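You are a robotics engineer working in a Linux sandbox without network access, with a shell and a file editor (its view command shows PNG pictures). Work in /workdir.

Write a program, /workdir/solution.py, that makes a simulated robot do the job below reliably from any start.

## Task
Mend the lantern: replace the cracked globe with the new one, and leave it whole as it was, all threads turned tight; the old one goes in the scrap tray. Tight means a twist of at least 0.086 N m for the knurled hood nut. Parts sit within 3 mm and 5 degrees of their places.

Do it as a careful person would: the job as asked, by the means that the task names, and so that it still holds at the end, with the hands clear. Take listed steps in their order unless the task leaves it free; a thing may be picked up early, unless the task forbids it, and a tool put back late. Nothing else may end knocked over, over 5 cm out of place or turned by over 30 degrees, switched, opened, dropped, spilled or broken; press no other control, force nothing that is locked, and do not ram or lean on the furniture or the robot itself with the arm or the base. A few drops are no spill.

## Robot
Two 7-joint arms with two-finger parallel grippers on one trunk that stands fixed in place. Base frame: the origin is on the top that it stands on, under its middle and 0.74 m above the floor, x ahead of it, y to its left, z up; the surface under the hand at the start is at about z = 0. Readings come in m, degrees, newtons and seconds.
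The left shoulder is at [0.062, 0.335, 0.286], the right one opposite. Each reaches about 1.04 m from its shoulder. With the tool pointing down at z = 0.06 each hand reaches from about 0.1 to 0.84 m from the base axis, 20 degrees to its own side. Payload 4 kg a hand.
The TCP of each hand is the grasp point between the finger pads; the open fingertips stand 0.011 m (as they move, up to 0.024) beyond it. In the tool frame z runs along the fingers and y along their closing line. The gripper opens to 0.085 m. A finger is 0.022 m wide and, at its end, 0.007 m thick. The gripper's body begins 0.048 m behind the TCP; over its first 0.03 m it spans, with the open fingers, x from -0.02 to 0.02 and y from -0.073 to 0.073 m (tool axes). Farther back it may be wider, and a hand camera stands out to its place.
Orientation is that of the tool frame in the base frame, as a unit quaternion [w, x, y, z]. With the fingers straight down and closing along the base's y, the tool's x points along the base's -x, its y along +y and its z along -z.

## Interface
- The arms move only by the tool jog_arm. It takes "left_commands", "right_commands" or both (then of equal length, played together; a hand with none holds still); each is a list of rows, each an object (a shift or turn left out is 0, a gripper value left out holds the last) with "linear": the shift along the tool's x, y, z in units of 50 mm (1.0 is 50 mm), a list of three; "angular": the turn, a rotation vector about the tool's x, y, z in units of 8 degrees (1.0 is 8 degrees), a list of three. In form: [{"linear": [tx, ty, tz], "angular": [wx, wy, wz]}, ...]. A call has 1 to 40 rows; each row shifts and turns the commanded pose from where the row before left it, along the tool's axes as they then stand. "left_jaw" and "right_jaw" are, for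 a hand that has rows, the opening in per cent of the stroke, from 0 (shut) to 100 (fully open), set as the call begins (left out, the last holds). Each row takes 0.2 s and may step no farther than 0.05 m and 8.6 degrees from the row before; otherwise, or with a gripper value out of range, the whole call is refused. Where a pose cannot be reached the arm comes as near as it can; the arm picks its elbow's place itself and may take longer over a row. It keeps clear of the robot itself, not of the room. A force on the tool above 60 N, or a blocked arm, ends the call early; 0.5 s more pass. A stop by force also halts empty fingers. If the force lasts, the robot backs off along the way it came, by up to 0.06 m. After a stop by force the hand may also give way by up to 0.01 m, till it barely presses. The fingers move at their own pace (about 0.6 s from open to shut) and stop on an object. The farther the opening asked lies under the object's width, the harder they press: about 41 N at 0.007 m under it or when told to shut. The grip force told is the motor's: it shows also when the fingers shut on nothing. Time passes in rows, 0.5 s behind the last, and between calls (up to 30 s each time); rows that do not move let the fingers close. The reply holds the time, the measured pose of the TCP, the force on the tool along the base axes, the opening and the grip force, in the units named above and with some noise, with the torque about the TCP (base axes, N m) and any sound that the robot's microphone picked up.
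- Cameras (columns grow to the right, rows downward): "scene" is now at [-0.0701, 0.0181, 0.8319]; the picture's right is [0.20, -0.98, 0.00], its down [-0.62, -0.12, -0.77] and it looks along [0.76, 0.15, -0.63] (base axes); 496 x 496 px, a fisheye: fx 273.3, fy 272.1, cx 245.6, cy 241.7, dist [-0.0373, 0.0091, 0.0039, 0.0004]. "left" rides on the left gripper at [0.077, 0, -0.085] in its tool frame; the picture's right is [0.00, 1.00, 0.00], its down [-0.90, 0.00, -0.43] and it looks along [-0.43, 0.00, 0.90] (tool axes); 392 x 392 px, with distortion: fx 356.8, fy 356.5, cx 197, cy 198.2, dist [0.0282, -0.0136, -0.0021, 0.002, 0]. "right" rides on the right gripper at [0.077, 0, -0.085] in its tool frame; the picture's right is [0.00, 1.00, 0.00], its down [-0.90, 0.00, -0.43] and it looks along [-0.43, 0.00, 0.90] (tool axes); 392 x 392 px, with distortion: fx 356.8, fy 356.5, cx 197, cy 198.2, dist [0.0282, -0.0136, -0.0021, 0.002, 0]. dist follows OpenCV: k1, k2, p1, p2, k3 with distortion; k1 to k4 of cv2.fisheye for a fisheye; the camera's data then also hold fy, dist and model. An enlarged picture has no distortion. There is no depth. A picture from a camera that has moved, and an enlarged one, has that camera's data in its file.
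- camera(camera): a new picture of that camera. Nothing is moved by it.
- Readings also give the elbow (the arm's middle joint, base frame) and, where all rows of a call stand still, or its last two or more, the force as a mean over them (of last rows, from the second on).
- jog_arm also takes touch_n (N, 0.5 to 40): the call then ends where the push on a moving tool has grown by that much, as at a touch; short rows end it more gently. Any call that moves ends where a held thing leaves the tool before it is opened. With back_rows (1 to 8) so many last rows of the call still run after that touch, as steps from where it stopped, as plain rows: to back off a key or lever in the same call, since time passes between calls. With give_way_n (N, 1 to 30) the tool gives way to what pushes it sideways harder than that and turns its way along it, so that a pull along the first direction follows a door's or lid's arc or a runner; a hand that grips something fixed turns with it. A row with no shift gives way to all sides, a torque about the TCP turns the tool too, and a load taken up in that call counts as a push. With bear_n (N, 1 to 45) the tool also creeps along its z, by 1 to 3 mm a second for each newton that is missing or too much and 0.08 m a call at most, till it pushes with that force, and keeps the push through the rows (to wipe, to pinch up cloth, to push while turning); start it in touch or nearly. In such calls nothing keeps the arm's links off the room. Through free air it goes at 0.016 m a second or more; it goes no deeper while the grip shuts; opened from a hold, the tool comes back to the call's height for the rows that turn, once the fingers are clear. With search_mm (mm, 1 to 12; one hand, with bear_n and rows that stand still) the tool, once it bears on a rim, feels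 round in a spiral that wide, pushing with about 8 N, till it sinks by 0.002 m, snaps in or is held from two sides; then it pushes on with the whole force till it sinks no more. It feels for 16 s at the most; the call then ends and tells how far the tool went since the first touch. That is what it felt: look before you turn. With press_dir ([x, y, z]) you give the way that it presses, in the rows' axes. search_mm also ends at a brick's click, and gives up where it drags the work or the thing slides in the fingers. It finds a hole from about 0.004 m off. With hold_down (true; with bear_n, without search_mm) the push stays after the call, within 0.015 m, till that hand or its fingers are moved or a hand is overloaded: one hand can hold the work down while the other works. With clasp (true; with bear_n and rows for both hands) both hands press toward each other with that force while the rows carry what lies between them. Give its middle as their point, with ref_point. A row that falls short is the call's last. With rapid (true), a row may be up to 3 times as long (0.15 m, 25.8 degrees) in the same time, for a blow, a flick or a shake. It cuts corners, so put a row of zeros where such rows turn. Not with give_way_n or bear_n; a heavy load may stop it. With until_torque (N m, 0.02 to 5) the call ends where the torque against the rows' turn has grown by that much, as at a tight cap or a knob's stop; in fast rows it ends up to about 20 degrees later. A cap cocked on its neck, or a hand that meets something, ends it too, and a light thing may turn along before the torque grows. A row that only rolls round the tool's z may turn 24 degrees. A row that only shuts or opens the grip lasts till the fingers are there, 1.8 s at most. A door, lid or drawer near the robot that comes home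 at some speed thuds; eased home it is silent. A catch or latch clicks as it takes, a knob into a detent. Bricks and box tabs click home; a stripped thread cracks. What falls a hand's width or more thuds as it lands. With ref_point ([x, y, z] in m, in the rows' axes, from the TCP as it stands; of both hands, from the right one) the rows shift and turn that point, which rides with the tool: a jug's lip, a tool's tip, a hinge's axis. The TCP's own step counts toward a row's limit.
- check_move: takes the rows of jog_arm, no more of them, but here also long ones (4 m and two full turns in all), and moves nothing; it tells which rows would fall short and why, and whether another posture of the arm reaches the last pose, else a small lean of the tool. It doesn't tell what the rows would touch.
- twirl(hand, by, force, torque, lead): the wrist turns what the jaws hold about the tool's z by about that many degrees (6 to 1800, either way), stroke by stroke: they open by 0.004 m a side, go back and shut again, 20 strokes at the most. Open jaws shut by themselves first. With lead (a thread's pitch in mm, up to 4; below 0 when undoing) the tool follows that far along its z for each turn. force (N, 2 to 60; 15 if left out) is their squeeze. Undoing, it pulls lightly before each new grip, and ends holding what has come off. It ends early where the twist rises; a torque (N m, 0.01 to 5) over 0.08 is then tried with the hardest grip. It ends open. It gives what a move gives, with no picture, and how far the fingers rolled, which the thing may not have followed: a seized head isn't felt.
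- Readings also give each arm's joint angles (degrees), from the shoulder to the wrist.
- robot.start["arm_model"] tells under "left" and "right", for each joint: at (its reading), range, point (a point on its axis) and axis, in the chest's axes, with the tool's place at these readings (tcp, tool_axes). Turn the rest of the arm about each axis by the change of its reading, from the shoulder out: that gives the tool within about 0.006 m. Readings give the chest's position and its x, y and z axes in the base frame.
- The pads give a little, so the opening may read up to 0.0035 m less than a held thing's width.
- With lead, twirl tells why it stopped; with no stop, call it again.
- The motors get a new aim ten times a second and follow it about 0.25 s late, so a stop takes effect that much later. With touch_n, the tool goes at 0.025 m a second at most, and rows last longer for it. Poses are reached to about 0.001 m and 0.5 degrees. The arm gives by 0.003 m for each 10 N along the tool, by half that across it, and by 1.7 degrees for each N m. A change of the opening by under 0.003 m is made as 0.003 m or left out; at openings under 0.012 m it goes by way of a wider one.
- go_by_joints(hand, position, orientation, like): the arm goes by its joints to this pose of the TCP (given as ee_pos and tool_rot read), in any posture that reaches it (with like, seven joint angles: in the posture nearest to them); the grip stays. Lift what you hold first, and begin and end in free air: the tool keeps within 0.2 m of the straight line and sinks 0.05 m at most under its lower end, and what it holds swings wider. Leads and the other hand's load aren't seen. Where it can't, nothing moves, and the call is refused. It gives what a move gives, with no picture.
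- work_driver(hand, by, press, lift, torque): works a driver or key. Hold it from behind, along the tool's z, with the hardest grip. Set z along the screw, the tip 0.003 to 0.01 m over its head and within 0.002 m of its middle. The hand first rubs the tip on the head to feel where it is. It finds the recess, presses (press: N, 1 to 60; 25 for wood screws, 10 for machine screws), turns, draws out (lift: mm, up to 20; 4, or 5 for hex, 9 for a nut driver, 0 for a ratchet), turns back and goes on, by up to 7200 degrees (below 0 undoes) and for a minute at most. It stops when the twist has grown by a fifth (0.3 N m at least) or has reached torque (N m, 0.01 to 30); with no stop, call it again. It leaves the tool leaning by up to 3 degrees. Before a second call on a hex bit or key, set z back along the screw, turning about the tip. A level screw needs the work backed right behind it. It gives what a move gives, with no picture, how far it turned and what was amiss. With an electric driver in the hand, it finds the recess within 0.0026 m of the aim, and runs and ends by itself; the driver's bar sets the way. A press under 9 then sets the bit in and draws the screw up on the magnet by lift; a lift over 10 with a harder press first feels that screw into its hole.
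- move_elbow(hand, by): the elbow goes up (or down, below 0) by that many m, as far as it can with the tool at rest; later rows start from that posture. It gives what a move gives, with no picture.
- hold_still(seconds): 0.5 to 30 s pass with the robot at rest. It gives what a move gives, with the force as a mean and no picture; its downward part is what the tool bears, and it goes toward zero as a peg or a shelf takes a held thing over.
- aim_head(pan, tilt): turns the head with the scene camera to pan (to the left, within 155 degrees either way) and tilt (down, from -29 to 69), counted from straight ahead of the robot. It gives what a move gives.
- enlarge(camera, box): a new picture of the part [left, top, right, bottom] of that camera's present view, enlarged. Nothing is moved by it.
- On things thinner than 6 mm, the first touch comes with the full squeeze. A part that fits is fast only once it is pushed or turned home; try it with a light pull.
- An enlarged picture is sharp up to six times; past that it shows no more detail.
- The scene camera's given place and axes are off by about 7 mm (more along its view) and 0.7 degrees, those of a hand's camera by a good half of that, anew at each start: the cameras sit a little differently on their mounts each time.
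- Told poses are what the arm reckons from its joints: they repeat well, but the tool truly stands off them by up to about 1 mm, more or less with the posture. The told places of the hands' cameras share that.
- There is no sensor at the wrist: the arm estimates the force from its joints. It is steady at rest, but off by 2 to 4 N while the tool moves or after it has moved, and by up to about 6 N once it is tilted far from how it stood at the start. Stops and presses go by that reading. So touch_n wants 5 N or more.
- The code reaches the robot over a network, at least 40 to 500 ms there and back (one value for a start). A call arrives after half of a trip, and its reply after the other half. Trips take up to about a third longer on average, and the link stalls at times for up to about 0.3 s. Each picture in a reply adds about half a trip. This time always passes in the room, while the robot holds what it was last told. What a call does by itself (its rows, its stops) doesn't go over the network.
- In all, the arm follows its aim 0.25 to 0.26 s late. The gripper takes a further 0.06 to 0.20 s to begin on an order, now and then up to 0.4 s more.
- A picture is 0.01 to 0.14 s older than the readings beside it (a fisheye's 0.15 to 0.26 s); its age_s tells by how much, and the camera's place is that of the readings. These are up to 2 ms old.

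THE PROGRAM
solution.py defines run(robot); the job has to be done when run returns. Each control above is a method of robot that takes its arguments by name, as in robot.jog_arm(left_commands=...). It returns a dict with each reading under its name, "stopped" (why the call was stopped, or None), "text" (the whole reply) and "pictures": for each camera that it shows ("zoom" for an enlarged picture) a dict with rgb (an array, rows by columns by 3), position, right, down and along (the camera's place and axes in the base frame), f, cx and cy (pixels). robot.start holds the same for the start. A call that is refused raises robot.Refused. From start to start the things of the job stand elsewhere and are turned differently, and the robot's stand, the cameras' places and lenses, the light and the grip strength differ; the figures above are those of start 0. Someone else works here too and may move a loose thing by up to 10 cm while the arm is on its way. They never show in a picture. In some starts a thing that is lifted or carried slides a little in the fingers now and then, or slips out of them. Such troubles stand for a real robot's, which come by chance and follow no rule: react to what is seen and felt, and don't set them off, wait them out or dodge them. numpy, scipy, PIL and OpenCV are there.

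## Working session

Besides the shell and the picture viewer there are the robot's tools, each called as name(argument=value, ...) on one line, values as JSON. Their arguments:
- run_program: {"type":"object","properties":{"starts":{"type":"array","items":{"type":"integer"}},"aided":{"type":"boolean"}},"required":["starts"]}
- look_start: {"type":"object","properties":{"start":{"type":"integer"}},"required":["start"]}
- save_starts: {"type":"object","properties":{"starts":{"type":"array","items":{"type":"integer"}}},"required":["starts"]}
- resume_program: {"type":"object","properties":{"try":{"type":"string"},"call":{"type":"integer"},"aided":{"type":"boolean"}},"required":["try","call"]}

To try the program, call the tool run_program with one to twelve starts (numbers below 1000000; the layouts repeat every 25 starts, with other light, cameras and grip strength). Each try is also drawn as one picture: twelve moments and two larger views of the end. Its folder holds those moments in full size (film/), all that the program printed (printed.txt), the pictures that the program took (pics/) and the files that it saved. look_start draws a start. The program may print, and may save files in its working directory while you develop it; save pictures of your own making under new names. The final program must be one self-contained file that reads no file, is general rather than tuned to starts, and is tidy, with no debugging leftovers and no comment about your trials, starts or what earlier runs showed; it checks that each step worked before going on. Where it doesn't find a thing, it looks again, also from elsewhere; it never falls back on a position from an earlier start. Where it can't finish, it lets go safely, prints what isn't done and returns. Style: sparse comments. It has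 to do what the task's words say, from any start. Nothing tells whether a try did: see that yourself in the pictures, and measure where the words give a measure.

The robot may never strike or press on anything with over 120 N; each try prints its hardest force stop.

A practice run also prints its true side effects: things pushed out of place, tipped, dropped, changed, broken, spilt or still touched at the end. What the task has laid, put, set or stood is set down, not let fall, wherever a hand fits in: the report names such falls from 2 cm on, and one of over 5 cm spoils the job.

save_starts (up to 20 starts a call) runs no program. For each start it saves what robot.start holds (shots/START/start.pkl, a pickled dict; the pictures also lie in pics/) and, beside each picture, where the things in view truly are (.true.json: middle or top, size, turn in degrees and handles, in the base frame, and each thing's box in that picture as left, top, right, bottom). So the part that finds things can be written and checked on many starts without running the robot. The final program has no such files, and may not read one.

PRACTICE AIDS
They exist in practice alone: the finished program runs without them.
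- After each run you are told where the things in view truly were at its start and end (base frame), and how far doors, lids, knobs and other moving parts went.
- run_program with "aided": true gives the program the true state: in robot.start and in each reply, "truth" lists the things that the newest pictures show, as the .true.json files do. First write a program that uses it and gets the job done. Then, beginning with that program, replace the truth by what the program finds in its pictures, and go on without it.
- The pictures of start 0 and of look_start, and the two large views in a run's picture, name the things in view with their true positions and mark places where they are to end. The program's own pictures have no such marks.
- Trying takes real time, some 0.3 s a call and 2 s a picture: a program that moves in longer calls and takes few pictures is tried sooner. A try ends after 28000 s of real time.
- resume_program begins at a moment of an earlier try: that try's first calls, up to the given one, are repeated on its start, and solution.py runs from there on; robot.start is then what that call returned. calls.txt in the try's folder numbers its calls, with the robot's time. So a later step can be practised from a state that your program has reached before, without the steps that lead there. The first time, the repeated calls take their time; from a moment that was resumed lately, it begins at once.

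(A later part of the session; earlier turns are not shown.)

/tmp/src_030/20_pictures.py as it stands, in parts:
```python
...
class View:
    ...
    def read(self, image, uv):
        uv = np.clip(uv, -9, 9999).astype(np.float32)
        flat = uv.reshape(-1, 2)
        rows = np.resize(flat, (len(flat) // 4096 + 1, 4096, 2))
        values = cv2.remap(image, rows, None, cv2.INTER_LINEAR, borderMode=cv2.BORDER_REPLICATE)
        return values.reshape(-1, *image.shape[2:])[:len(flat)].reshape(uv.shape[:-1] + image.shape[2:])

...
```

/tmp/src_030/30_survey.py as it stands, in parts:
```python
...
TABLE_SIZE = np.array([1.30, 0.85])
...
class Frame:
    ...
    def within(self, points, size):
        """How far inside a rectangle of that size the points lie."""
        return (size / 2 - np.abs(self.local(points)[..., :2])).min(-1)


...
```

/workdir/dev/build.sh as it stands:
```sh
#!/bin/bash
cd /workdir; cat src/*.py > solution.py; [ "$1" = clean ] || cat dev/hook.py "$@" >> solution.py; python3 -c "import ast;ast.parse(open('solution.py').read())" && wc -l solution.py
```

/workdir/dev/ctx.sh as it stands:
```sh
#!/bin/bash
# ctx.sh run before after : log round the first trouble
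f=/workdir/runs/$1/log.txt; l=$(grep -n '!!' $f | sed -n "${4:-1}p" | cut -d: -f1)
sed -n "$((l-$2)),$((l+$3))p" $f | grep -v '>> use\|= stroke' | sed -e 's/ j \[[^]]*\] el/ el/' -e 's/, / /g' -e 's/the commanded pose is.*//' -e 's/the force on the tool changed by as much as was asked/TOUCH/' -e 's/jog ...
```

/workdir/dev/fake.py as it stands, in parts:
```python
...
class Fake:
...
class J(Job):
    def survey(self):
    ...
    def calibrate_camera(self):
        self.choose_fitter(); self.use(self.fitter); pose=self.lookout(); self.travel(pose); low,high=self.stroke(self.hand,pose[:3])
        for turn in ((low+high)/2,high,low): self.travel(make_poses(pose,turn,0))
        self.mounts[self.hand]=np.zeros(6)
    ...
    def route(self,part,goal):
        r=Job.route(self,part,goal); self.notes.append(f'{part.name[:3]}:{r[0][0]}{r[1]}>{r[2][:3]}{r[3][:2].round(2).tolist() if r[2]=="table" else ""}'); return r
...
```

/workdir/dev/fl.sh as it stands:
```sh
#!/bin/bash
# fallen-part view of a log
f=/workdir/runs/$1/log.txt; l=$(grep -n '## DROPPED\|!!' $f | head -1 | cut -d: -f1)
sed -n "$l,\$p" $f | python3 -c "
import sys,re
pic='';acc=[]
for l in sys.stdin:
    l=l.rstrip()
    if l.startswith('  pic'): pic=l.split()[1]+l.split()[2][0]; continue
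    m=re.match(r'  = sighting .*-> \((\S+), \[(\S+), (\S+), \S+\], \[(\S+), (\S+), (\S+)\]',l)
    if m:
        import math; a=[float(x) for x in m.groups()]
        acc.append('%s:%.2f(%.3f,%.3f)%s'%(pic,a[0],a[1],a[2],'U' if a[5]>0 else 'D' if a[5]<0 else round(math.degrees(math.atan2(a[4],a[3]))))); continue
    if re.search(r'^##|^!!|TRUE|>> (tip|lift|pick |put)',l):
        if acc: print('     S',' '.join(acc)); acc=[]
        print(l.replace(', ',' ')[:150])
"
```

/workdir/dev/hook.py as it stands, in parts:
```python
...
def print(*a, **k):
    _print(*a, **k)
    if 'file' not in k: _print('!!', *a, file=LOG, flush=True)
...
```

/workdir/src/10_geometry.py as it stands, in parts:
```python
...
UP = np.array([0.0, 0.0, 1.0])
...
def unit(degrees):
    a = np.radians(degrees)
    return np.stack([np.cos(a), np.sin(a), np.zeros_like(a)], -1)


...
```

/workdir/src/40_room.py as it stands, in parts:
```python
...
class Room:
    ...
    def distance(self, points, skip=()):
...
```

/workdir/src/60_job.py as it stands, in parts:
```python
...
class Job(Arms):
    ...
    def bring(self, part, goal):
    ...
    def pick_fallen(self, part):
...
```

```bash
cd /workdir && cat > dev/cover.py <<'EOF'
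import sys; sys.argv, args = sys.argv[:1], sys.argv[1:]
src=open('/workdir/dev/fake.py').read().split("if __name__")[0]; exec(src)
class Stop(Exception): pass
for i in map(int,args):
    rob=Fake(i); j=J(rob); j.i=i; j.notes=[]
    j.survey(); j.calibrate_camera()
    for p in (j.nut,j.hood): j.bring(p,'table')
    g=j.guard; g.site='table'; print(i, j.fitter, j.notes[0].strip(), 'nut',j.nut.place[:2],'hood',j.hood.place[:2])
    def use(hand): raise Stop
    j.use=use
    for x in np.arange(0.75,-0.06,-0.07):
        row=''
        for y in np.arange(0.63,-0.64,-0.07):
            p=np.array([x,y,0])
            if j.room.table.within(p,TABLE_SIZE)<0.03: row+='    '; continue
            if j.room.distance(p+0.005*UP,(g,))<0.03: row+=' ## '; continue
            g.place=p; s=''
            g.top=UP
            try: j.route(g,'lantern'); s+='u'
            except Trouble: s+='-'
            n=0
            for top in list(unit(np.arange(0,360,90)+20))+[-UP]:
                g.top=top
                try: j.pick_fallen(g)
                except Stop: ok=1
                except Trouble: ok=0
                if top[2]==0: n+=ok
            row+=s+str(n)+('d' if ok else '-')+' '
        print('%5.2f'%x,row,flush=True)
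EOF
(timeout 550 python3 dev/cover.py 6 > /tmp/c6.txt 2>&1 &) ; timeout 550 python3 dev/cover.py 0; sleep 20; cat /tmp/c6.txt; nproc
```

```text
0 left clutter 0 L[0.404 0.038] N[0.413 0.283] T[ 0.365 -0.28 ] nut [0.215 0.105] hood [0.605 0.255]
 0.75 u1d u1d u1d u1d u1d u1d u1d u0d  ##  ##  ##  ##  ##  ##  ## -0- u1d         
 0.68 u4d u4d u4d u4d u4d u2d u2d u2d  ##  ##  ##  ##  ##  ##  ## u2d u4d         
 0.61 u4d u4d u4d u4d u3d  ##  ## u2d  ##  ##  ##  ##  ##  ##  ## u3d u4d         
 0.54 u4d u4d u4d u4d u4d  ## u2d u4d u4d u2d  ##  ##  ##  ##  ## u4d u4d         
 0.47 u4d u4d u4d u4d u3d u3d u4d u3d  ##  ## u3d u4d u2d u1d u2d u4d u4d         
 0.40 u4d u4d u4d u4d u2d  ## u3d u2d  ##  ## u3d u4d  ##  ##  ## u4d u4d         
 0.33 u4d u4d u4d u4d u4d u3d u4d u3d  ##  ## u4d u4d  ##  ##  ## u4d u4d         
 0.26 u4d u4d u4d u4d u4d u4d u4d u4d u4d u4d u4d u4d u3d u1d u2d u4d u4d         
 0.19 u4d u4d u4d u4d u4d u4d u4d  ##  ## u4d u4d u4d u4d u4d u4d u4d u4d         
 0.12 u4d u4d u4d u2d  ##  ## u4d u4d u3d  ## u3d u4d u4d  ##  ## u3d u4d         
 0.05 u4d u4d u4d -2d  ##  ## u4d u4d u0d  ##  ## u4d u2d  ##  ## -1d u4d         
-0.02 u4d u4d u4d u3d u1d u2d u3d u2d  ##  ##  ## u2d u2d u2d u2d u3d u4d         
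6 right clutter 4 L[0.302 0.157] N[0.242 0.313] T[ 0.063 -0.16 ] nut [0.12  0.159] hood [ 0.205 -0.011]
 0.75          ## u4d u4d u4d u4d u4d -0- -0-                                     
 0.68      ## u3d u4d u4d u4d u4d u0d  ##  ##  ##                                 
 0.61 u4d u4d u4d u4d u4d u4d u3d  ##  ##  ##  ##  ##                             
 0.54 u4d u4d u4d u4d u4d u4d u4d  ##  ##  ##  ##  ##  ##                         
 0.47 u4d u4d u4d u4d u4d u4d u4d u4d  ##  ##  ##  ##  ##  ##                     
 0.40 u4d u4d u4d u4d u4d u4d u2d u2d u4d  ##  ##  ##  ##  ## u0d                 
 0.33 u4d u4d u4d u4d u4d u4d  ##  ## u2d u4d  ##  ##  ## u3d u4d u1d             
 0.26     u4d u4d u4d  ##  ##  ##  ## u1d  ## u3d u3d u4d u4d u4d u3d u1d         
 0.19         u4d u4d u1d u2d u4d u2d u2d  ##  ## u3d u3d u4d u3d u2d u2d -1d     
 0.12             u2d  ##  ## u4d  ## u3d  ##  ##  ##  ##  ##  ## -1d u2d u2d     
 0.05                  ##  ## u4d u4d u0d  ##  ##  ##  ##  ##  ## -1d u3d         
-0.02                     u2d u3d u2d  ##  ##  ##  ##  ## u2d u2d u3d             
2
```

```bash
cd /workdir && dev/build.sh
```

```text
1528 solution.py
```

run_program(starts=[400,524,450,552,555,558,560,562,564,568,571,573], aided=true)

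```text
start 400: the program ran to its end; ended at 743 s after 279 calls; force stops 0; side effects: none; picture: runs/032_start400/film.png
truly, at the start (base frame, m): lantern burner middle [0.404, 0.038, 0.089], turned -91.0 degrees; new globe middle [0.413, 0.283, 0.033], turned 56.0 degrees; globe guard middle [0.404, 0.038, 0.11], turned -91.0 degrees; lantern hood middle [0.404, 0.038, 0.155], turned -91.0 degrees; knurled hood nut middle [0.404, 0.038, 0.175], turned -91.0 degrees; cracked globe middle [0.404, 0.038, 0.109], turned -91.0 degrees; scrap tray top [0.36, -0.27, 0.004], turned -90.0 degrees
truly, at the end (base frame, m): lantern burner middle [0.404, 0.038, 0.089], turned -91.0 degrees; new globe middle [0.404, 0.037, 0.109], turned 63.0 degrees; globe guard middle [0.404, 0.036, 0.11], turned -89.0 degrees; lantern hood middle [0.404, 0.038, 0.155], turned -91.0 degrees; knurled hood nut middle [0.404, 0.038, 0.175], turned -179.0 degrees; cracked globe middle [0.358, -0.268, 0.037], turned -90.0 degrees; scrap tray top [0.36, -0.27, 0.004], turned -90.0 degrees
truly, parts that move: starch caddy lid turns from 0 (shut) to 105 (open) degrees: -0 at the start, -0 to -0 on the way, -0 at the end

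start 524: the program ran to its end; ended at 752 s after 312 calls; force stops 0; side effects: none; picture: runs/032_start524/film.png
truly, at the start (base frame, m): lantern burner middle [0.264, 0.073, 0.089], turned -130.0 degrees; new globe middle [0.221, 0.336, 0.033], turned -64.0 degrees; globe guard middle [0.264, 0.073, 0.11], turned -130.0 degrees; lantern hood middle [0.264, 0.073, 0.155], turned -130.0 degrees; knurled hood nut middle [0.264, 0.073, 0.175], turned -130.0 degrees; cracked globe middle [0.264, 0.073, 0.109], turned -130.0 degrees; scrap tray top [0.31, -0.32, 0.004], turned -90.0 degrees; lantern leaflet middle [0.566, -0.147, 0.133], turned -86.0 degrees; starch caddy lid middle [0.26, 0.563, 0.094], turned to -0.0 degrees (shut 0.0, open 105.0)
truly, at the end (base frame, m): lantern burner middle [0.264, 0.073, 0.089], turned -134.0 degrees; globe guard middle [0.265, 0.073, 0.11], turned -134.0 degrees; lantern hood middle [0.263, 0.073, 0.155], turned -138.0 degrees; knurled hood nut middle [0.264, 0.073, 0.175], turned -7.0 degrees; cracked globe middle [0.308, -0.321, 0.037], turned -131.0 degrees; scrap tray top [0.31, -0.32, 0.004], turned -90.0 degrees
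truly, parts that move: starch caddy lid turns from 0 (shut) to 105 (open) degrees: -0 at the start, -0 to -0 on the way, -0 at the end
trying again: the nut is not between the fingers
trying again: the nut is not where it was

start 450: the program ran to its end; ended at 905 s after 341 calls; force stops 0; side effects: none; picture: runs/032_start450/film.png
truly, at the start (base frame, m): lantern burner middle [0.404, 0.038, 0.089], turned -91.0 degrees; new globe middle [0.413, 0.283, 0.033], turned 56.0 degrees; globe guard middle [0.404, 0.038, 0.11], turned -91.0 degrees; lantern hood middle [0.404, 0.038, 0.155], turned -91.0 degrees; knurled hood nut middle [0.404, 0.038, 0.175], turned -91.0 degrees; cracked globe middle [0.404, 0.038, 0.109], turned -91.0 degrees; scrap tray top [0.36, -0.27, 0.004], turned -90.0 degrees; lantern leaflet middle [0.657, -0.129, 0.133], turned -98.0 degrees; scrap tray middle [0.36, -0.27, 0.013], turned -90.0 degrees
truly, at the end (base frame, m): lantern burner middle [0.404, 0.038, 0.089], turned -92.0 degrees; new globe middle [0.405, 0.039, 0.109], turned 55.0 degrees; globe guard middle [0.405, 0.039, 0.11], turned -1.0 degrees; lantern hood middle [0.404, 0.038, 0.155], turned -89.0 degrees; knurled hood nut middle [0.404, 0.038, 0.175], turned 0.0 degrees; cracked globe middle [0.363, -0.269, 0.037], turned -89.0 degrees; scrap tray top [0.36, -0.27, 0.004], turned -90.0 degrees
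truly, parts that move: starch caddy lid turns from 0 (shut) to 105 (open) degrees: -0 at the start, -0 to -0 on the way, -0 at the end
trying again: stopped in row 4 (left hand): the held thing left the tool; the commanded pose is now the measured one
trying again: stopped in row 25 (right hand): the held thing left the tool; the commanded pose is now the measured one

start 552: the program ran to its end; ended at 788 s after 285 calls; force stops 0; side effects: none; picture: runs/032_start552/film.png
truly, at the start (base frame, m): lantern burner middle [0.417, 0.054, 0.089], turned 44.0 degrees; new globe middle [0.254, -0.088, 0.033], turned -116.0 degrees; globe guard middle [0.417, 0.054, 0.11], turned 44.0 degrees; lantern hood middle [0.417, 0.054, 0.155], turned 44.0 degrees; knurled hood nut middle [0.417, 0.054, 0.175], turned 44.0 degrees; cracked globe middle [0.417, 0.054, 0.109], turned 44.0 degrees; scrap tray top [0.72, 0.01, 0.004], turned 0.0 degrees; lantern leaflet middle [0.563, 0.312, 0.133], turned 5.0 degrees
truly, at the end (base frame, m): lantern burner middle [0.418, 0.053, 0.089], turned 41.0 degrees; new globe middle [0.418, 0.053, 0.109], turned -116.0 degrees; globe guard middle [0.419, 0.054, 0.11], turned 35.0 degrees; lantern hood middle [0.418, 0.053, 0.155], turned 38.0 degrees; knurled hood nut middle [0.418, 0.053, 0.175], turned -56.0 degrees; cracked globe middle [0.709, 0.009, 0.037], turned 37.0 degrees; scrap tray top [0.72, 0.01, 0.004], turned 0.0 degrees
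truly, parts that move: starch caddy lid turns from 0 (shut) to 105 (open) degrees: -0 at the start, -0 to -0 on the way, -0 at the end

start 555: the program ran to its end; ended at 761 s after 316 calls; force stops 0; side effects: none; picture: runs/032_start555/film.png
truly, at the start (base frame, m): lantern burner middle [0.674, 0.128, 0.089], turned -162.0 degrees; new globe middle [0.657, -0.021, 0.033], turned -129.0 degrees; globe guard middle [0.674, 0.128, 0.11], turned -162.0 degrees; lantern hood middle [0.674, 0.128, 0.155], turned -162.0 degrees; knurled hood nut middle [0.674, 0.128, 0.175], turned -162.0 degrees; cracked globe middle [0.674, 0.128, 0.109], turned -162.0 degrees; scrap tray top [0.18, -0.01, 0.004], turned -180.0 degrees; lantern leaflet middle [0.509, -0.25, 0.133], turned 177.0 degrees
truly, at the end (base frame, m): lantern burner middle [0.674, 0.129, 0.089], turned -163.0 degrees; new globe middle [0.675, 0.128, 0.109], turned -121.0 degrees; globe guard middle [0.676, 0.129, 0.11], turned -164.0 degrees; lantern hood middle [0.675, 0.129, 0.155], turned -163.0 degrees; knurled hood nut middle [0.674, 0.129, 0.175], turned 37.0 degrees; cracked globe middle [0.183, 0.005, 0.037], turned -161.0 degrees; scrap tray top [0.18, -0.01, 0.004], turned 180.0 degrees
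truly, parts that move: starch caddy lid turns from 0 (shut) to 105 (open) degrees: -0 at the start, -0 to -0 on the way, -0 at the end
trying again: the new globe is not where it was

start 558: the program ran to its end; ended at 792 s after 335 calls; force stops 0; side effects: none; picture: runs/032_start558/film.png
truly, at the start (base frame, m): lantern burner middle [0.683, 0.056, 0.089], turned -172.0 degrees; new globe middle [0.876, 0.07, 0.033], turned 134.0 degrees; globe guard middle [0.683, 0.056, 0.11], turned -172.0 degrees; lantern hood middle [0.683, 0.056, 0.155], turned -172.0 degrees; knurled hood nut middle [0.683, 0.056, 0.175], turned -172.0 degrees; cracked globe middle [0.683, 0.056, 0.109], turned -172.0 degrees; scrap tray top [0.23, -0.01, 0.004], turned -180.0 degrees; lantern leaflet middle [0.504, -0.278, 0.133], turned 164.0 degrees; scrap tray middle [0.23, -0.01, 0.013], turned -180.0 degrees
truly, at the end (base frame, m): lantern burner middle [0.683, 0.055, 0.089], turned -177.0 degrees; new globe middle [0.682, 0.054, 0.109], turned 122.0 degrees; globe guard middle [0.683, 0.054, 0.11], turned -162.0 degrees; lantern hood middle [0.683, 0.054, 0.155], turned 164.0 degrees; knurled hood nut middle [0.683, 0.055, 0.175], turned 30.0 degrees; cracked globe middle [0.23, -0.011, 0.037], turned 148.0 degrees
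truly, parts that move: starch caddy lid turns from 0 (shut) to 105 (open) degrees: -0 at the start, -0 to -0 on the way, -0 at the end
trying again: the new globe is not between the fingers
trying again: the new globe is not where it was

start 560: the program ran to its end; ended at 848 s after 342 calls; force stops 0; side effects: none; picture: runs/032_start560/film.png
truly, at the start (base frame, m): lantern burner middle [0.503, 0.06, 0.089], turned 138.0 degrees; new globe middle [0.892, 0.014, 0.033], turned -104.0 degrees; globe guard middle [0.503, 0.06, 0.11], turned 138.0 degrees; lantern hood middle [0.503, 0.06, 0.155], turned 138.0 degrees; knurled hood nut middle [0.503, 0.06, 0.175], turned 138.0 degrees; cracked globe middle [0.503, 0.06, 0.109], turned 138.0 degrees; scrap tray top [0.18, -0.01, 0.004], turned -180.0 degrees; lantern leaflet middle [0.526, -0.194, 0.133], turned -174.0 degrees; scrap tray middle [0.18, -0.01, 0.013], turned -180.0 degrees
truly, at the end (base frame, m): lantern burner middle [0.503, 0.059, 0.089], turned 137.0 degrees; new globe middle [0.502, 0.059, 0.109], turned -105.0 degrees; globe guard middle [0.503, 0.06, 0.11], turned 127.0 degrees; lantern hood middle [0.503, 0.059, 0.155], turned 131.0 degrees; knurled hood nut middle [0.503, 0.059, 0.175], turned 101.0 degrees; cracked globe middle [0.184, -0.005, 0.037], turned 138.0 degrees
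truly, parts that move: starch caddy lid turns from 0 (shut) to 105 (open) degrees: -0 at the start, -0 to -0 on the way, -0 at the end
trying again: stopped in row 7 (left hand): the held thing left the tool; the commanded pose is now the measured one

start 562: the program ran to its end; ended at 1509 s after 880 calls; force stops 0; side effects: gl guard on the floor; picture: runs/032_start562/film.png
truly, at the start (base frame, m): lantern burner middle [0.682, 0.145, 0.089], turned -143.0 degrees; new globe middle [0.928, -0.04, 0.033], turned -84.0 degrees; globe guard middle [0.682, 0.145, 0.11], turned -143.0 degrees; lantern hood middle [0.682, 0.145, 0.155], turned -143.0 degrees; knurled hood nut middle [0.682, 0.145, 0.175], turned -143.0 degrees; cracked globe middle [0.682, 0.145, 0.109], turned -143.0 degrees; scrap tray top [0.18, -0.01, 0.004], turned -180.0 degrees; lantern leaflet middle [0.507, -0.27, 0.133], turned 178.0 degrees
truly, at the end (base frame, m): lantern burner middle [0.682, 0.145, 0.089], turned -142.0 degrees; new globe middle [0.683, 0.144, 0.109], turned -83.0 degrees; lantern hood middle [0.501, 0.02, 0.014], turned -143.0 degrees; cracked globe middle [0.178, -0.01, 0.037], turned -142.0 degrees; scrap tray middle [0.18, -0.01, 0.013], turned -180.0 degrees
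truly, parts that move: starch caddy lid turns from 0 (shut) to 105 (open) degrees: -0 at the start, -0 to -0 on the way, -0 at the end
trying again: stopped in row 4 (left hand): the held thing left the tool; the commanded pose is now the measured one
trying again: the fingers missed the guard
trying again: the fingers missed the guard
nd
    likely = sum(self.candidates(part, self.look(), at(spot, 0) + grid(0.22, 0.0025)), [])
                                       ~~~~~~~~~^^
  File "solution.py", line 741, in look
    pic = self.do("camera", camera=self.hand)["pictures"][self.hand]
          ~~~~~~~^^^^^^^^^^^^^^^^^^^^^^^^^^^^
  File "solution.py", line 1494, in do
    if self.now['time'] > 1500: raise RuntimeError('dev time cap')
                                ^^^^^^^^^^^^^^^^^^^^^^^^^^^^^^^^^^
RuntimeError: dev time cap

start 564: the program ran to its end; ended at 891 s after 396 calls; force stops 0; side effects: none; picture: runs/032_start564/film.png
truly, at the start (base frame, m): lantern burner middle [0.243, 0.055, 0.089], turned -132.0 degrees; new globe middle [0.259, 0.307, 0.033], turned 83.0 degrees; globe guard middle [0.243, 0.055, 0.11], turned -132.0 degrees; lantern hood middle [0.243, 0.055, 0.155], turned -132.0 degrees; knurled hood nut middle [0.243, 0.055, 0.175], turned -132.0 degrees; scrap tray top [0.31, -0.32, 0.004], turned -90.0 degrees; lantern leaflet middle [0.557, 0.039, 0.133], turned -104.0 degrees; scrap tray middle [0.31, -0.32, 0.013], turned -90.0 degrees
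truly, at the end (base frame, m): lantern burner middle [0.243, 0.055, 0.089], turned -132.0 degrees; new globe middle [0.243, 0.055, 0.109], turned -29.0 degrees; globe guard middle [0.244, 0.055, 0.11], turned -129.0 degrees; lantern hood middle [0.243, 0.056, 0.155], turned -131.0 degrees; knurled hood nut middle [0.243, 0.055, 0.175], turned -8.0 degrees; cracked globe middle [0.31, -0.323, 0.037], turned -131.0 degrees; scrap tray top [0.31, -0.32, 0.004], turned -90.0 degrees
truly, parts that move: starch caddy lid turns from 0 (shut) to 105 (open) degrees: -0 at the start, -0 to -0 on the way, -0 at the end
trying again: stopped in row 6 (right hand): the held thing left the tool; the commanded pose is now the measured one
trying again: stopped in row 6 (right hand): the held thing left the tool; the commanded pose is now the measured one
trying again: the nut is not between the fingers
trying again: the nut is not where it was
trying again: stopped in row 14 (right hand): the held thing left the tool; the commanded pose is now the measured one

start 568: the program ran to its end; ended at 695 s after 273 calls; force stops 0; side effects: none; picture: runs/032_start568/film.png
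truly, at the start (base frame, m): lantern burner middle [0.29, 0.238, 0.089], turned -69.0 degrees; new globe middle [0.405, 0.36, 0.033], turned 171.0 degrees; globe guard middle [0.29, 0.238, 0.11], turned -69.0 degrees; lantern hood middle [0.29, 0.238, 0.155], turned -69.0 degrees; knurled hood nut middle [0.29, 0.238, 0.175], turned -69.0 degrees; cracked globe middle [0.29, 0.238, 0.109], turned -69.0 degrees; scrap tray top [0.36, -0.27, 0.004], turned -90.0 degrees; starch caddy lid middle [0.31, 0.613, 0.094], turned to -0.0 degrees (shut 0.0, open 105.0); lantern leaflet middle [0.644, -0.103, 0.133], turned -89.0 degrees; starch caddy middle [0.31, 0.61, 0.045], turned -167.0 degrees
truly, at the end (base frame, m): lantern burner middle [0.292, 0.238, 0.089], turned -75.0 degrees; new globe middle [0.291, 0.237, 0.109], turned 167.0 degrees; globe guard middle [0.292, 0.236, 0.11], turned -74.0 degrees; lantern hood middle [0.293, 0.237, 0.155], turned -75.0 degrees; knurled hood nut middle [0.292, 0.238, 0.175], turned 22.0 degrees; cracked globe middle [0.363, -0.272, 0.037], turned -69.0 degrees; scrap tray top [0.36, -0.27, 0.004], turned -90.0 degrees
truly, parts that move: starch caddy lid turns from 0 (shut) to 105 (open) degrees: -0 at the start, -0 to -0 on the way, -0 at the end

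start 571: the program ran to its end; ended at 764 s after 289 calls; force stops 0; side effects: none; picture: runs/032_start571/film.png
truly, at the start (base frame, m): lantern burner middle [0.393, -0.091, 0.089], turned 22.0 degrees; new globe middle [0.067, 0.133, 0.033], turned -51.0 degrees; globe guard middle [0.393, -0.091, 0.11], turned 22.0 degrees; lantern hood middle [0.393, -0.091, 0.155], turned 22.0 degrees; knurled hood nut middle [0.393, -0.091, 0.175], turned 22.0 degrees; cracked globe middle [0.393, -0.091, 0.109], turned 22.0 degrees; scrap tray top [0.72, 0.01, 0.004], turned 0.0 degrees; lantern leaflet middle [0.422, 0.307, 0.133], turned -5.0 degrees
truly, at the end (base frame, m): lantern burner middle [0.394, -0.091, 0.089], turned 21.0 degrees; new globe middle [0.394, -0.091, 0.109], turned -57.0 degrees; globe guard middle [0.395, -0.09, 0.11], turned 17.0 degrees; lantern hood middle [0.394, -0.092, 0.155], turned 20.0 degrees; knurled hood nut middle [0.394, -0.091, 0.175], turned 76.0 degrees; cracked globe middle [0.722, 0.009, 0.037], turned 42.0 degrees; scrap tray top [0.72, 0.01, 0.004], turned 0.0 degrees
truly, parts that move: starch caddy lid turns from 0 (shut) to 105 (open) degrees: -0 at the start, -0 to -0 on the way, -0 at the end

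start 573: the program ran to its end; ended at 783 s after 286 calls; force stops 0; side effects: none; picture: runs/032_start573/film.png
truly, at the start (base frame, m): lantern burner middle [0.38, -0.13, 0.089], turned 14.0 degrees; new globe middle [0.182, -0.032, 0.033], turned -34.0 degrees; globe guard middle [0.38, -0.13, 0.11], turned 14.0 degrees; lantern hood middle [0.38, -0.13, 0.155], turned 14.0 degrees; knurled hood nut middle [0.38, -0.13, 0.175], turned 14.0 degrees; cracked globe middle [0.38, -0.13, 0.109], turned 14.0 degrees; scrap tray top [0.72, 0.01, 0.004], turned 0.0 degrees; lantern leaflet middle [0.373, 0.182, 0.133], turned -4.0 degrees
truly, at the end (base frame, m): lantern burner middle [0.381, -0.129, 0.089], turned 11.0 degrees; new globe middle [0.38, -0.128, 0.109], turned -35.0 degrees; globe guard middle [0.38, -0.128, 0.11], turned 14.0 degrees; lantern hood middle [0.381, -0.128, 0.155], turned 10.0 degrees; knurled hood nut middle [0.381, -0.129, 0.175], turned 51.0 degrees; cracked globe middle [0.712, 0.013, 0.037], turned 33.0 degrees; scrap tray top [0.72, 0.01, 0.004], turned 0.0 degrees
truly, parts that move: starch caddy lid turns from 0 (shut) to 105 (open) degrees: -0 at the start, -0 to -0 on the way, -0 at the end
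```

```bash
cd /workdir && dev/fl.sh 032_start562 | head -40; dev/ctx.sh 032_start562 14 10 1 | cut -c1-200
```

```text
!! trying again: stopped in row 4 (left hand): the held thing left the tool; the commanded pose is now the measured one
   TRUE G[0.363 0.223 -0.709] y-163.0 t90
     S 58l:0.27(0.266,0.245)U 59l:0.11(0.460,0.207)U 60l:0.14(0.431,0.217)-58 61l:0.12(0.282,0.346)90 62l:0.31(0.265,0.245)D 63l:0.11(0.464,0.195)D 70s:0.32(0.822,-0.410)U 71s:0.37(0.618,0.157)U 72s:0.27(0.921,-0.421)U 73s:0.33(0.172,-0.043)77 74s:0.37(0.195,0.012)-88 75s:0.44(0.199,-0.042)91 76s:0.38(0.192,-0.047)D 77s:0.27(0.192,0.021)D 78s:0.28(0.610,0.134)D 80l:0.15(0.465,0.208)U 81l:0.14(0.465,0.208)U 82l:0.14(0.438,0.215)-72 83l:0.15(0.434,0.222)-70 84l:0.30(0.271,0.247)D 85l:0.12(0.464,0.203)D 87l:0.19(0.108,0.298)U 88l:0.21(0.097,0.287)U 89l:0.14(0.079,0.316)50 90l:0.23(0.076,0.314)73 91l:0.31(0.238,0.247)D 92l:0.17(0.092,0.293)D 94l:0.44(0.469,0.014)U 95l:0.43(0.469,0.014)U 96l:0.31(0.470,0.026)16 97l:0.28(0.478,0.049)-82 98l:0.32(0.478,0.035)D 99l:0.32(0.447,0.091)D 101l:0.16(0.669,0.209)U 102l:0.17(0.660,0.198)U 103l:0.24(0.669,0.215)-88 104l:0.26(0.686,0.212)88 105l:0.14(0.670,0.194)D 106l:0.16(0.648,0.213)D 108l:0.46(0.216,-0.030)U 109l:0.42(0.212,0.019)U 110l:0.55(0.180,0.014)-91 111l:0.34(0.229,-0.024)4 112l:0.35(0.200,0.024)D 113l:0.31(0.180,-0.015)D 115l:0.53(0.649,0.109)U 116l:0.48(0.661,0.105)U 117l:0.44(0.682,0.125)-100 118l:0.38(0.695,0.123)98 119l:0.41(0.654,0.114)D 120l:0.37(0.667,0.102)D 122r:0.22(0.067,0.290)U 123r:0.13(0.115,0.301)U 124r:0.18(0.065,0.322)77 125r:0.20(0.067,0.287)29 126r:0.13(0.001,0.309)D 127r:0.12(0.018,0.285)D 129l:0.41(0.475,-0.027)U 130l:0.40(0.461,-0.018)U 131l:0.26(0.387,-0.173)-48 132l:0.28(0.387,-0.169)132 133l:0.36(0.474,-0.021)D 134l:0.20(0.378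,-0.150)D 136l:0.34(-0.056,-0.009)U 137l:0.31(-0.066,-0.006)U 138l:0.31(-0.030,0.041)-71 139l:0.34(0.001,0.051)-87 140l:0.25(-0.031,0.046)D 141l:0.27(0.053,-0.081)D 143l:0.45(0.710,0.180)U 144l:0.43(0.699,0.192)U 145l:0.28(0.722,0.191)-128 146l:0.29(0.748,0.169)-177 147l:0.30(0.706,0.198)D 148l:0.50(0.789,0.295)D 150l:0.46(0.183,-0.001)U 151l:0.42(0.212,-0.013)U 152l:0.42(0.210,-0.038)135 153l:0.31(0.142,-0.007)8 154l:0.39(0.175,-0.012)D 155l:0.42(0.201,-0.065)D 157l:0.25(0.671,-0.176)U 158l:0.28(0.539,-0.171)U 159l:0.26(0.669,-0.179)-155 160l:0.36(0.515,-0.181)-63 161l:0.23(0.679,-0.182)D 162l:0.20(0.633,-0.163)D 164l:0.28(0.728,0.121)U 165l:0.25(0.719,0.102)U 166l:0.32(0.722,0.125)-118 167l:0.29(0.727,0.099)144 168l:0.27(0.728,0.108)D 169l:0.27(0.728,0.108)D 171l:0.53(0.004,-0.041)U 172l:0.50(0.019,-0.032)U 173l:0.38(0.009,-0.037)104 174l:0.42(0.011,-0.040)-78 175l:0.44(0.020,-0.036)D 176l:0.44(0.003,-0.046)D 178l:0.27(0.865,-0.117)U 179l:0.22(0.691,-0.165)U 180l:0.32(0.648,-0.171)136 181l:0.29(0.750,-0.216)-8 182l:0.36(0.860,-0.113)D 183l:0.20(0.669,-0.158)D 185l:0.35(0.295,-0.292)U 186l:0.30(0.302,-0.260)U 188l:0.38(0.149,-0.287)U 189l:0.30(0.095,-0.395)U 190l:0.32(0.153,-0.303)-116 191l:0.32(0.101,-0.400)137 192l:0.48(0.152,-0.287)D 193l:0.19(0.299,-0.211)D 195l:0.14(1.079,0.133)U 196l:0.13(1.065,0.199)U 197l:0.17(1.087,0.117)-112 198l:0.19(1.014,0.112)121 199l:0.10(1.078,0.141)D 200l:0.11(1.063,0.118)D 202l:0.30(0.613,-0.387)U 203l:0.32(0.623,-0.402)U 204l:0.31(0.618,-0.427)79 205l:0.30(0.619,-0.399)-157 206l:0.19(0.594,-0.426)D 208l:0.24(1.124,0.125)U 209l:0.24(1.113,0.174)U 210l:0.28(1.000,0.043)56 211l:0.33(1.014,0.043)-51 212l:0.25(0.997,0.040)D 213l:0.22(0.998,0.051)D 215l:0.16(0.816,-0.421)U 216l:0.16(0.817,-0.421)U 217l:0.17(0.836,-0.424)92 218l:0.22(0.827,-0.420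)115 219l:0.13(0.815,-0.425)D 221l:0.31(1.021,-0.003)U 222l:0.26(1.130,-0.027)U 223l:0.32(1.004,0.017)-9 224l:0.31(1.064,-0.017)144 225l:0.26(1.129,-0.024)D 226l:0.28(0.999,-0.000)D 228r:0.27(1.145,-0.266)U 229r:0.20(1.137,-0.317)U 230r:0.25(1.185,-0.301)40 231r:0.26(1.184,-0.302)46 232r:0.19(1.137,-0.273)D 233r:0.17(1.139,-0.268)D 235l:0.25(0.266,0.246)U 236l:0.15(0.465,0.206)U 237l:0.13(0.423,0.219)124 238l:0.14(0.425,0.210)-49 239l:0.31(0.266,0.245)D 240l:0.11(0.446,0.215)D 247s:0.32(0.822,-0.410)U 248s:0.39(0.621,0.155)U 249s:0.29(0.921,-0.421)U 250s:0.40(0.172,-0.043)77 251s:0.35(0.195,0.012)-88 252s:0.43(0.172,-0.043)-89 253s:0.35(0.202,-0.049)D 254s:0.24(0.626,0.150)D 255s:0.26(0.202,0.020)D 257l:0.15(0.453,0.219)U 258l:0.13(0.468,0.206)U 259l:0.12(0.486,0.216)64 260l:0.16(0.492,0.214)-119 261l:0.30(0.271,0.247)D 262l:0.12(0.445,0.216)D 264l:0.25(0.105,0.287)U 265l:0.24(0.238,0.247)U 266l:0.26(0.077,0.311)68 267l:0.20(0.086,0.264)103 268l:0.30(0.238,0.247)D 269l:0.17(0.098,0.293)D 271l:0.42(0.469,0.014)U 272l:0.37(0.467,0.017)U 273l:0.23(0.479,0.054)109 274l:0.35(0.487,0.049)-67 275l:0.32(0.471,0.034)D 276l:0.32(0.447,0.091)D 278l:0.18(0.660,0.208)U 279l:0.15(0.659,0.209)U 280l:0.27(0.680,0.213)93 281l:0.25(0.669,0.221)92 282l:0.15(0.669,0.193)D 283l:0.17(0.668,0.193)D 285l:0.39(0.213,-0.028)U 286l:0.38(0.218,0.022)U 287l:0.49(0.178,0.014)-90 288l:0.30(0.213,-0.022)-14 289l:0.37(0.217,0.024)D 290l:0.29(0.180,-0.014)D 292l:0.49(0.666,0.105)U 293l:0.48(0.648,0.107)U 294l:0.35(0.686,0.116)-100 295l:0.32(0.712,0.115)97 296l:0.45(0.653,0.112)D 297l:0.33(0.685,0.102)D 299r:0.20(0.078,0.300)U 300r:0.14(0.117,0.304)U 301r:0.14(0.057,0.296)25 302r:0.21(-0.009,0.292)-148 303r:0.13(-0.004,0.315)D 304r:0.10(-0.001,0.306)D 306l:0.43(0.476,-0.019)U 307l:0.17(0.363,-0.160)U 308l:0.29(0.379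,-0.171)-45 309l:0.18(0.387,-0.181)40 310l:0.35(0.469,-0.012)D 311l:0.18(0.359,-0.149)D 313l:0.26(-0.055,-0.019)U 314l:0.35(-0.075,-0.010)U 315l:0.33(-0.040,0.038)-63 316l:0.34(0.000,0.036)-121 317l:0.27(-0.050,0.029)D 318l:0.28(0.053,-0.080)D 320l:0.40(0.703,0.192)U 321l:0.47(0.708,0.194)U 322l:0.31(0.733,0.200)-135 323l:0.41(0.694,0.155)164 324l:0.31(0.711,0.187)D 325l:0.51(0.789,0.296)D
>> tip (guard)
     S 326l:0.13(0.771,0.296)D
!! trying again: the fingers missed the guard
     S 328l:0.46(0.701,0.195)U 329l:0.46(0.708,0.177)U 330l:0.26(0.734,0.200)48 331l:0.33(0.724,0.185)-132 332l:0.33(0.708,0.188)D 333l:0.33(0.785,0.298)D 340s:0.33(0.822,-0.410)U 341s:0.29(0.921,-0.421)U 342s:0.36(0.619,0.157)U 343s:0.42(0.168,-0.046)77 344s:0.34(0.202,0.014)92 345s:0.42(0.181,-0.037)91 346s:0.38(0.201,-0.050)D 347s:0.31(0.192,0.021)D 348s:0.24(0.612,0.132)D 350l:0.40(0.708,0.184)U 351l:0.40(0.709,0.185)U 352l:0.30(0.750,0.175)-161 353l:0.35(0.705,0.211)-111 354l:0.33(0.705,0.194)D 355l:0.50(0.789,0.296)D 357l:0.15(0.661,0.208)U 358l:0.15(0.668,0.206)U 359l:0.27(0.666,0.214)90 360l:0.29(0.678,0.217)-90 361l:0.16(0.667,0.192)D 362l:0.15(0.664,0.192)D 364l:0.30(0.727,0.122)U 365l:0.40(0.716,0.121)U 366l:0.28(0.726,0.126)-119 367l:0.33(0.726,0.101)133 368l:0.22(0.728,0.112)D 369l:0.28(0.718,0.115)D 371l:0.13(1.071,0.151)U 372l:0.13(1.053,0.204)U 373l:0.14(1.086,0.118)-113 374l:0.17(1.092,0.119)65 375l:0.09(1.073,0.144)D 376l:0.08(1.070,0.361)D 378l:0.54(0.648,0.108)U 379l:0.52(0.646,0.119)U 380l:0.40(0.663,0.127)128 381l:0.41(0.688,0.123)-88 382l:0.39(0.654,0.101)D 383l:0.44(0.669,0.104)D 385l:0.20(1.096,0.115)U 386l:0.21(1.116,0.148)U 387l:0.27(1.005,0.036)6 388l:0.27(1.016,0.043)-58 389l:0.26(0.991,0.059)D 390l:0.26(0.997,0.050)D 392l:0.24(0.271,0.247)U 393l:0.13(0.465,0.207)U 394l:0.12(0.466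,0.231)-118 395l:0.14(0.476,0.237)44 396l:0.31(0.270,0.247)D 397l:0.14(0.466,0.217)D 399l:0.31(0.867,-0.113)U 400l:0.26(0.693,-0.180)U 401l:0.36(0.640,-0.186)-29 402l:0.33(0.736,-0.230)-8 403l:0.24(0.866,-0.113)D 404l:0.16(0.695,-0.176)D 406l:0.38(0.469,0.014)U 407l:0.43(0.469,0.015)U 408l:0.34(0.468,0.019)21 409l:0.31(0.493,0.021)-155 410l:0.29(0.478,0.034)D 411l:0.25(0.462,0.016)D 413l:0.29(0.669,-0.172)U 414l:0.33(0.546,-0.171)U 415l:0.28(0.651,-0.169)-49 416l:0.35(0.539,-0.169)68 417l:0.23(0.678,-0.182)D 418l:0.19(0.636,-0.174)D 420l:0.26(1.132,-0.026)U 421l:0.30(1.027,0.001)U 422l:0.26(1.002,0.019)160 423l:0.39(1.055,-0.010)144 424l:0.29(1.141,-0.022)D 425l:0.33(0.999,0.000)D 427l:0.41(0.475,-0.020)U 428l:0.16(0.285,-0.065)U 429l:0.28(0.378,-0.173)-48 430l:0.26(0.378,-0.173)-48 431l:0.35(0.469,-0.023)D 432l:0.19(0.512,-0.173)D 434l:0.22(0.093,0.289)U 435l:0.26(0.239,0.247)U 436l:0.13(0.120,0.278)-130 437l:0.22(0.076,0.313)70 438l:0.30(0.239,0.247)D 439l:0.09(0.028,0.274)D 441l:0.20(0.793,-0.413)U 442l:0.18(0.745,-0.247)U 443l:0.24(0.835,-0.439)-81 444l:0.13(0.812,-0.412)D 446l:0.40(0.212,-0.029)U 447l:0.39(0.213,0.024)U 448l:0.52(0.186,0.015)-93 449l:0.59(0.179,0.015)-91 450l:0.37(0.207,0.021)D 451l:0.31(0.175,-0.016)D 453l:0.30(0.618,-0.401)U 454l:0.27(0.620,-0.402)U 455l:0.29(0.617,-0.402)-156 456l:0.24(0.589,-0.414)38 457l:0.19(0.606,-0.413)D 458l:0.18(0.616,-0.411)D 460r:0.26(1.145,-0.266)U 461r:0.21(1.145,-0.295)U 462r:0.28(1.180,-0.300)-134 463r:0.24(1.170,-0.295)-134 464r:0.18(1.151,-0.274)D 465r:0.18(1.145,-0.278)D 467l:0.45(0.183,-0.001)U 468l:0.39(0.220,-0.007)U 469l:0.39(0.145,-0.012)0 470l:0.38(0.218,-0.035)-33 471l:0.38(0.175,-0.011)D 472l:0.40(0.203,-0.061)D 474l:0.36(0.298,-0.292)U 475l:0.39(0.397,-0.357)U 477r:0.21(0.067,0.296)U 478r:0.15(0.101,0.303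)U 479r:0.19(0.062,0.287)24 480r:0.23(-0.004,0.284)-143 481r:0.14(0.002,0.305)D 482r:0.09(0.022,0.283)D 484l:0.34(-0.063,-0.014)U 485l:0.37(-0.069,-0.004)U 486l:0.31(-0.029,0.025)62 487l:0.33(-0.003,0.037)-121 488l:0.28(-0.048,0.030)D 489l:0.30(-0.011,0.033)D 491l:0.41(0.148,-0.288)U 492l:0.28(0.090,-0.397)U 493l:0.26(0.147,-0.303)-132 494l:0.37(0.102,-0.393)-44 495l:0.40(0.150,-0.286)D 496l:0.21(0.303,-0.213)D 498l:0.51(0.020,-0.046)U 499l:0.48(0.019,-0.032)U 500l:0.41(0.006,-0.038)105 501l:0.41(0.009,-0.042)-71 502l:0.43(0.017,-0.041)D 503l:0.41(0.028,-0.045)D 505l:0.50(0.706,0.190)U 506l:0.41(0.701,0.193)U 507l:0.38(0.692,0.170)-27 508l:0.30(0.701,0.203)46 509l:0.34(0.701,0.200)D 510l:0.56(0.784,0.298)D
>> tip (guard)
     S 511l:0.25(0.784,0.310)D
!! trying again: the fingers missed the guard
     S 513l:0.44(0.705,0.191)U 514l:0.45(0.708,0.182)U 515l:0.31(0.716,0.190)-130 516l:0.33(0.716,0.191)-129 517l:0.34(0.702,0.198)D 518l:0.56(0.783,0.299)D 525s:0.33(0.822,-0.410)U 526s:0.37(0.822,-0.410)U 527s:0.36(0.630,0.157)U 528s:0.34(0.172,-0.043)77 529s:0.36(0.201,0.014)92 530s:0.44(0.199,-0.042)91 531s:0.35(0.192,-0.047)D 532s:0.30(0.194,0.019)D 533s:0.25(0.621,0.153)D 535l:0.45(0.698,0.190)U 536l:0.40(0.701,0.188)U 537l:0.30(0.749,0.160)-175 538l:0.34(0.702,0.168)-37 539l:0.34(0.709,0.192)D 540l:0.51(0.789,0.295)D 542l:0.17(0.664,0.200)U 543l:0.14(0.675,0.208)U 544l:0.22(0.675,0.217)-95 545l:0.27(0.668,0.216)-88 546l:0.13(0.656,0.209)D 547l:0.16(0.677,0.192)D 549l:0.33(0.727,0.120)U 550l:0.26(0.727,0.112)U 551l:0.30(0.726,0.104)143 552l:0.32(0.722,0.129)67 553l:0.27(0.725,0.109)D 554l:0.22(0.735,0.118)D 556l:0.16(1.071,0.143)U 557l:0.13(1.075,0.360)U 558l:0.20(1.027,0.115)-59 559l:0.16(1.085,0.116)-113 560l:0.11(1.065,0.148)D 561l:0.10(1.067,0.113)D 563l:0.50(0.649,0.108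)U 564l:0.48(0.648,0.111)U 565l:0.43(0.684,0.117)80 566l:0.35(0.651,0.142)30 567l:0.40(0.654,0.105)D 568l:0.43(0.675,0.104)D 570l:0.28(1.109,0.174)U 571l:0.22(1.124,0.116)U 572l:0.23(1.008,0.029)53 573l:0.25(1.003,0.041)57 574l:0.25(0.999,0.050)D 575l:0.18(1.110,0.115)D 577l:0.13(0.444,0.209)U 578l:0.24(0.271,0.247)U 579l:0.13(0.466,0.228)-122 580l:0.12(0.469,0.232)-124 581l:0.30(0.271,0.247)D 582l:0.13(0.466,0.203)D 584l:0.26(0.867,-0.113)U 585l:0.21(0.701,-0.182)U 586l:0.29(0.738,-0.224)-7 587l:0.33(0.638,-0.183)152 588l:0.35(0.861,-0.113)D 589l:0.16(0.694,-0.178)D 591l:0.43(0.469,0.015)U 592l:0.39(0.469,0.016)U 593l:0.33(0.465,0.021)16 594l:0.24(0.471,0.067)-71 595l:0.31(0.478,0.035)D 596l:0.40(0.442,0.086)D 598l:0.23(0.667,-0.172)U 599l:0.21(0.548,-0.160)U 600l:0.31(0.653,-0.157)-106 601l:0.36(0.538,-0.177)-117 602l:0.22(0.676,-0.179)D 603l:0.17(0.657,-0.164)D 605l:0.28(1.133,-0.016)U 606l:0.28(1.133,-0.056)U 607l:0.29(1.006,0.017)-22 608l:0.30(1.003,0.014)-5 609l:0.26(1.128,-0.024)D 610l:0.27(1.002,-0.003)D 612l:0.44(0.475,-0.019)U 613l:0.20(0.363,-0.161)U 614l:0.29(0.378,-0.170)-44 615l:0.30(0.378,-0.170)-44 616l:0.33(0.469,-0.020)D 617l:0.16(0.364,-0.150)D
!! nd
  = see (GUARD [.3188 .2901 .0] .035) -> [.3191 .29 .0]
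479.4 j1  [.3188 .2898 .1378] [-9.6 -.2] F [.8 .5 1.6] Tz -.01 g .0851 .0 el .02 
483.0 j14 ((touch_n 6)) [.3187 .2903 .0682] [-10.1 .2] F [.5 1.0 1.6] Tz .03 g .0851 .0 el .03 
  = feel ([.3191 .29 .068 -9.9242 .0] .005) -> .0002
  pic 56 left
   fit GUARD [.3186 .2901 .0] share .87
  = see (GUARD [.3191 .29 .0] .005) -> [.3186 .2901 .0]
485.9 j3 ((left_jaw 61.18)) [.3188 .2904 .0685] [-10.0 .2] F [.6 2.0 4.0] Tz .03 g .0593 43.5 el .03 
>> lift (guard 0 [.3188 .2904 .1385 -9.9835 .0])
487.9 j6  [.3179 .2905 .1378] [-10.0 .0] F [.1 .0 -1.0] Tz -.13 g .0593 43.5 el .03 
>> put (guard lantern [.681 .1447 .076])
489.6 j17  [.3859 .2729 .2111] [-10.0 .1] F [-0.8 .8 -.9] Tz .03 g .0521 .0 el .02 ['stopped in row 4 (left hand): the held thing left the tool; 
>> back_off ()
491.1 j3 ((left_jaw 73.06)) [.386 .2731 .2107] [-10.0 .1] F [-0.7 .9 -1.6] Tz .03 g .0627 .0 el .03 ['heard: thud thud thud']
!! trying again: stopped in row 4 (left hand): the held thing left the tool; 
>> bring (guard lantern)
>> search (guard)
494.6 j13  [.3858 .2727 .2708] [-101.1 .1] F [.9 .9 -1.2] Tz -.01 g .0627 .0 el .03 
  pic 57 left
   TRUE G[.363 .223 -.709] y-163.0 t90
  pic 58 left
   fit GUARD [.2659 .2452 .0107] share .26
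  = sighting (guard [.2634 .2454 .0] [.0 .0 1.0] method xyz) -> (0.265 [.2659 .2452 .0] [.0 .0 1.0])
  pic 59 left
```

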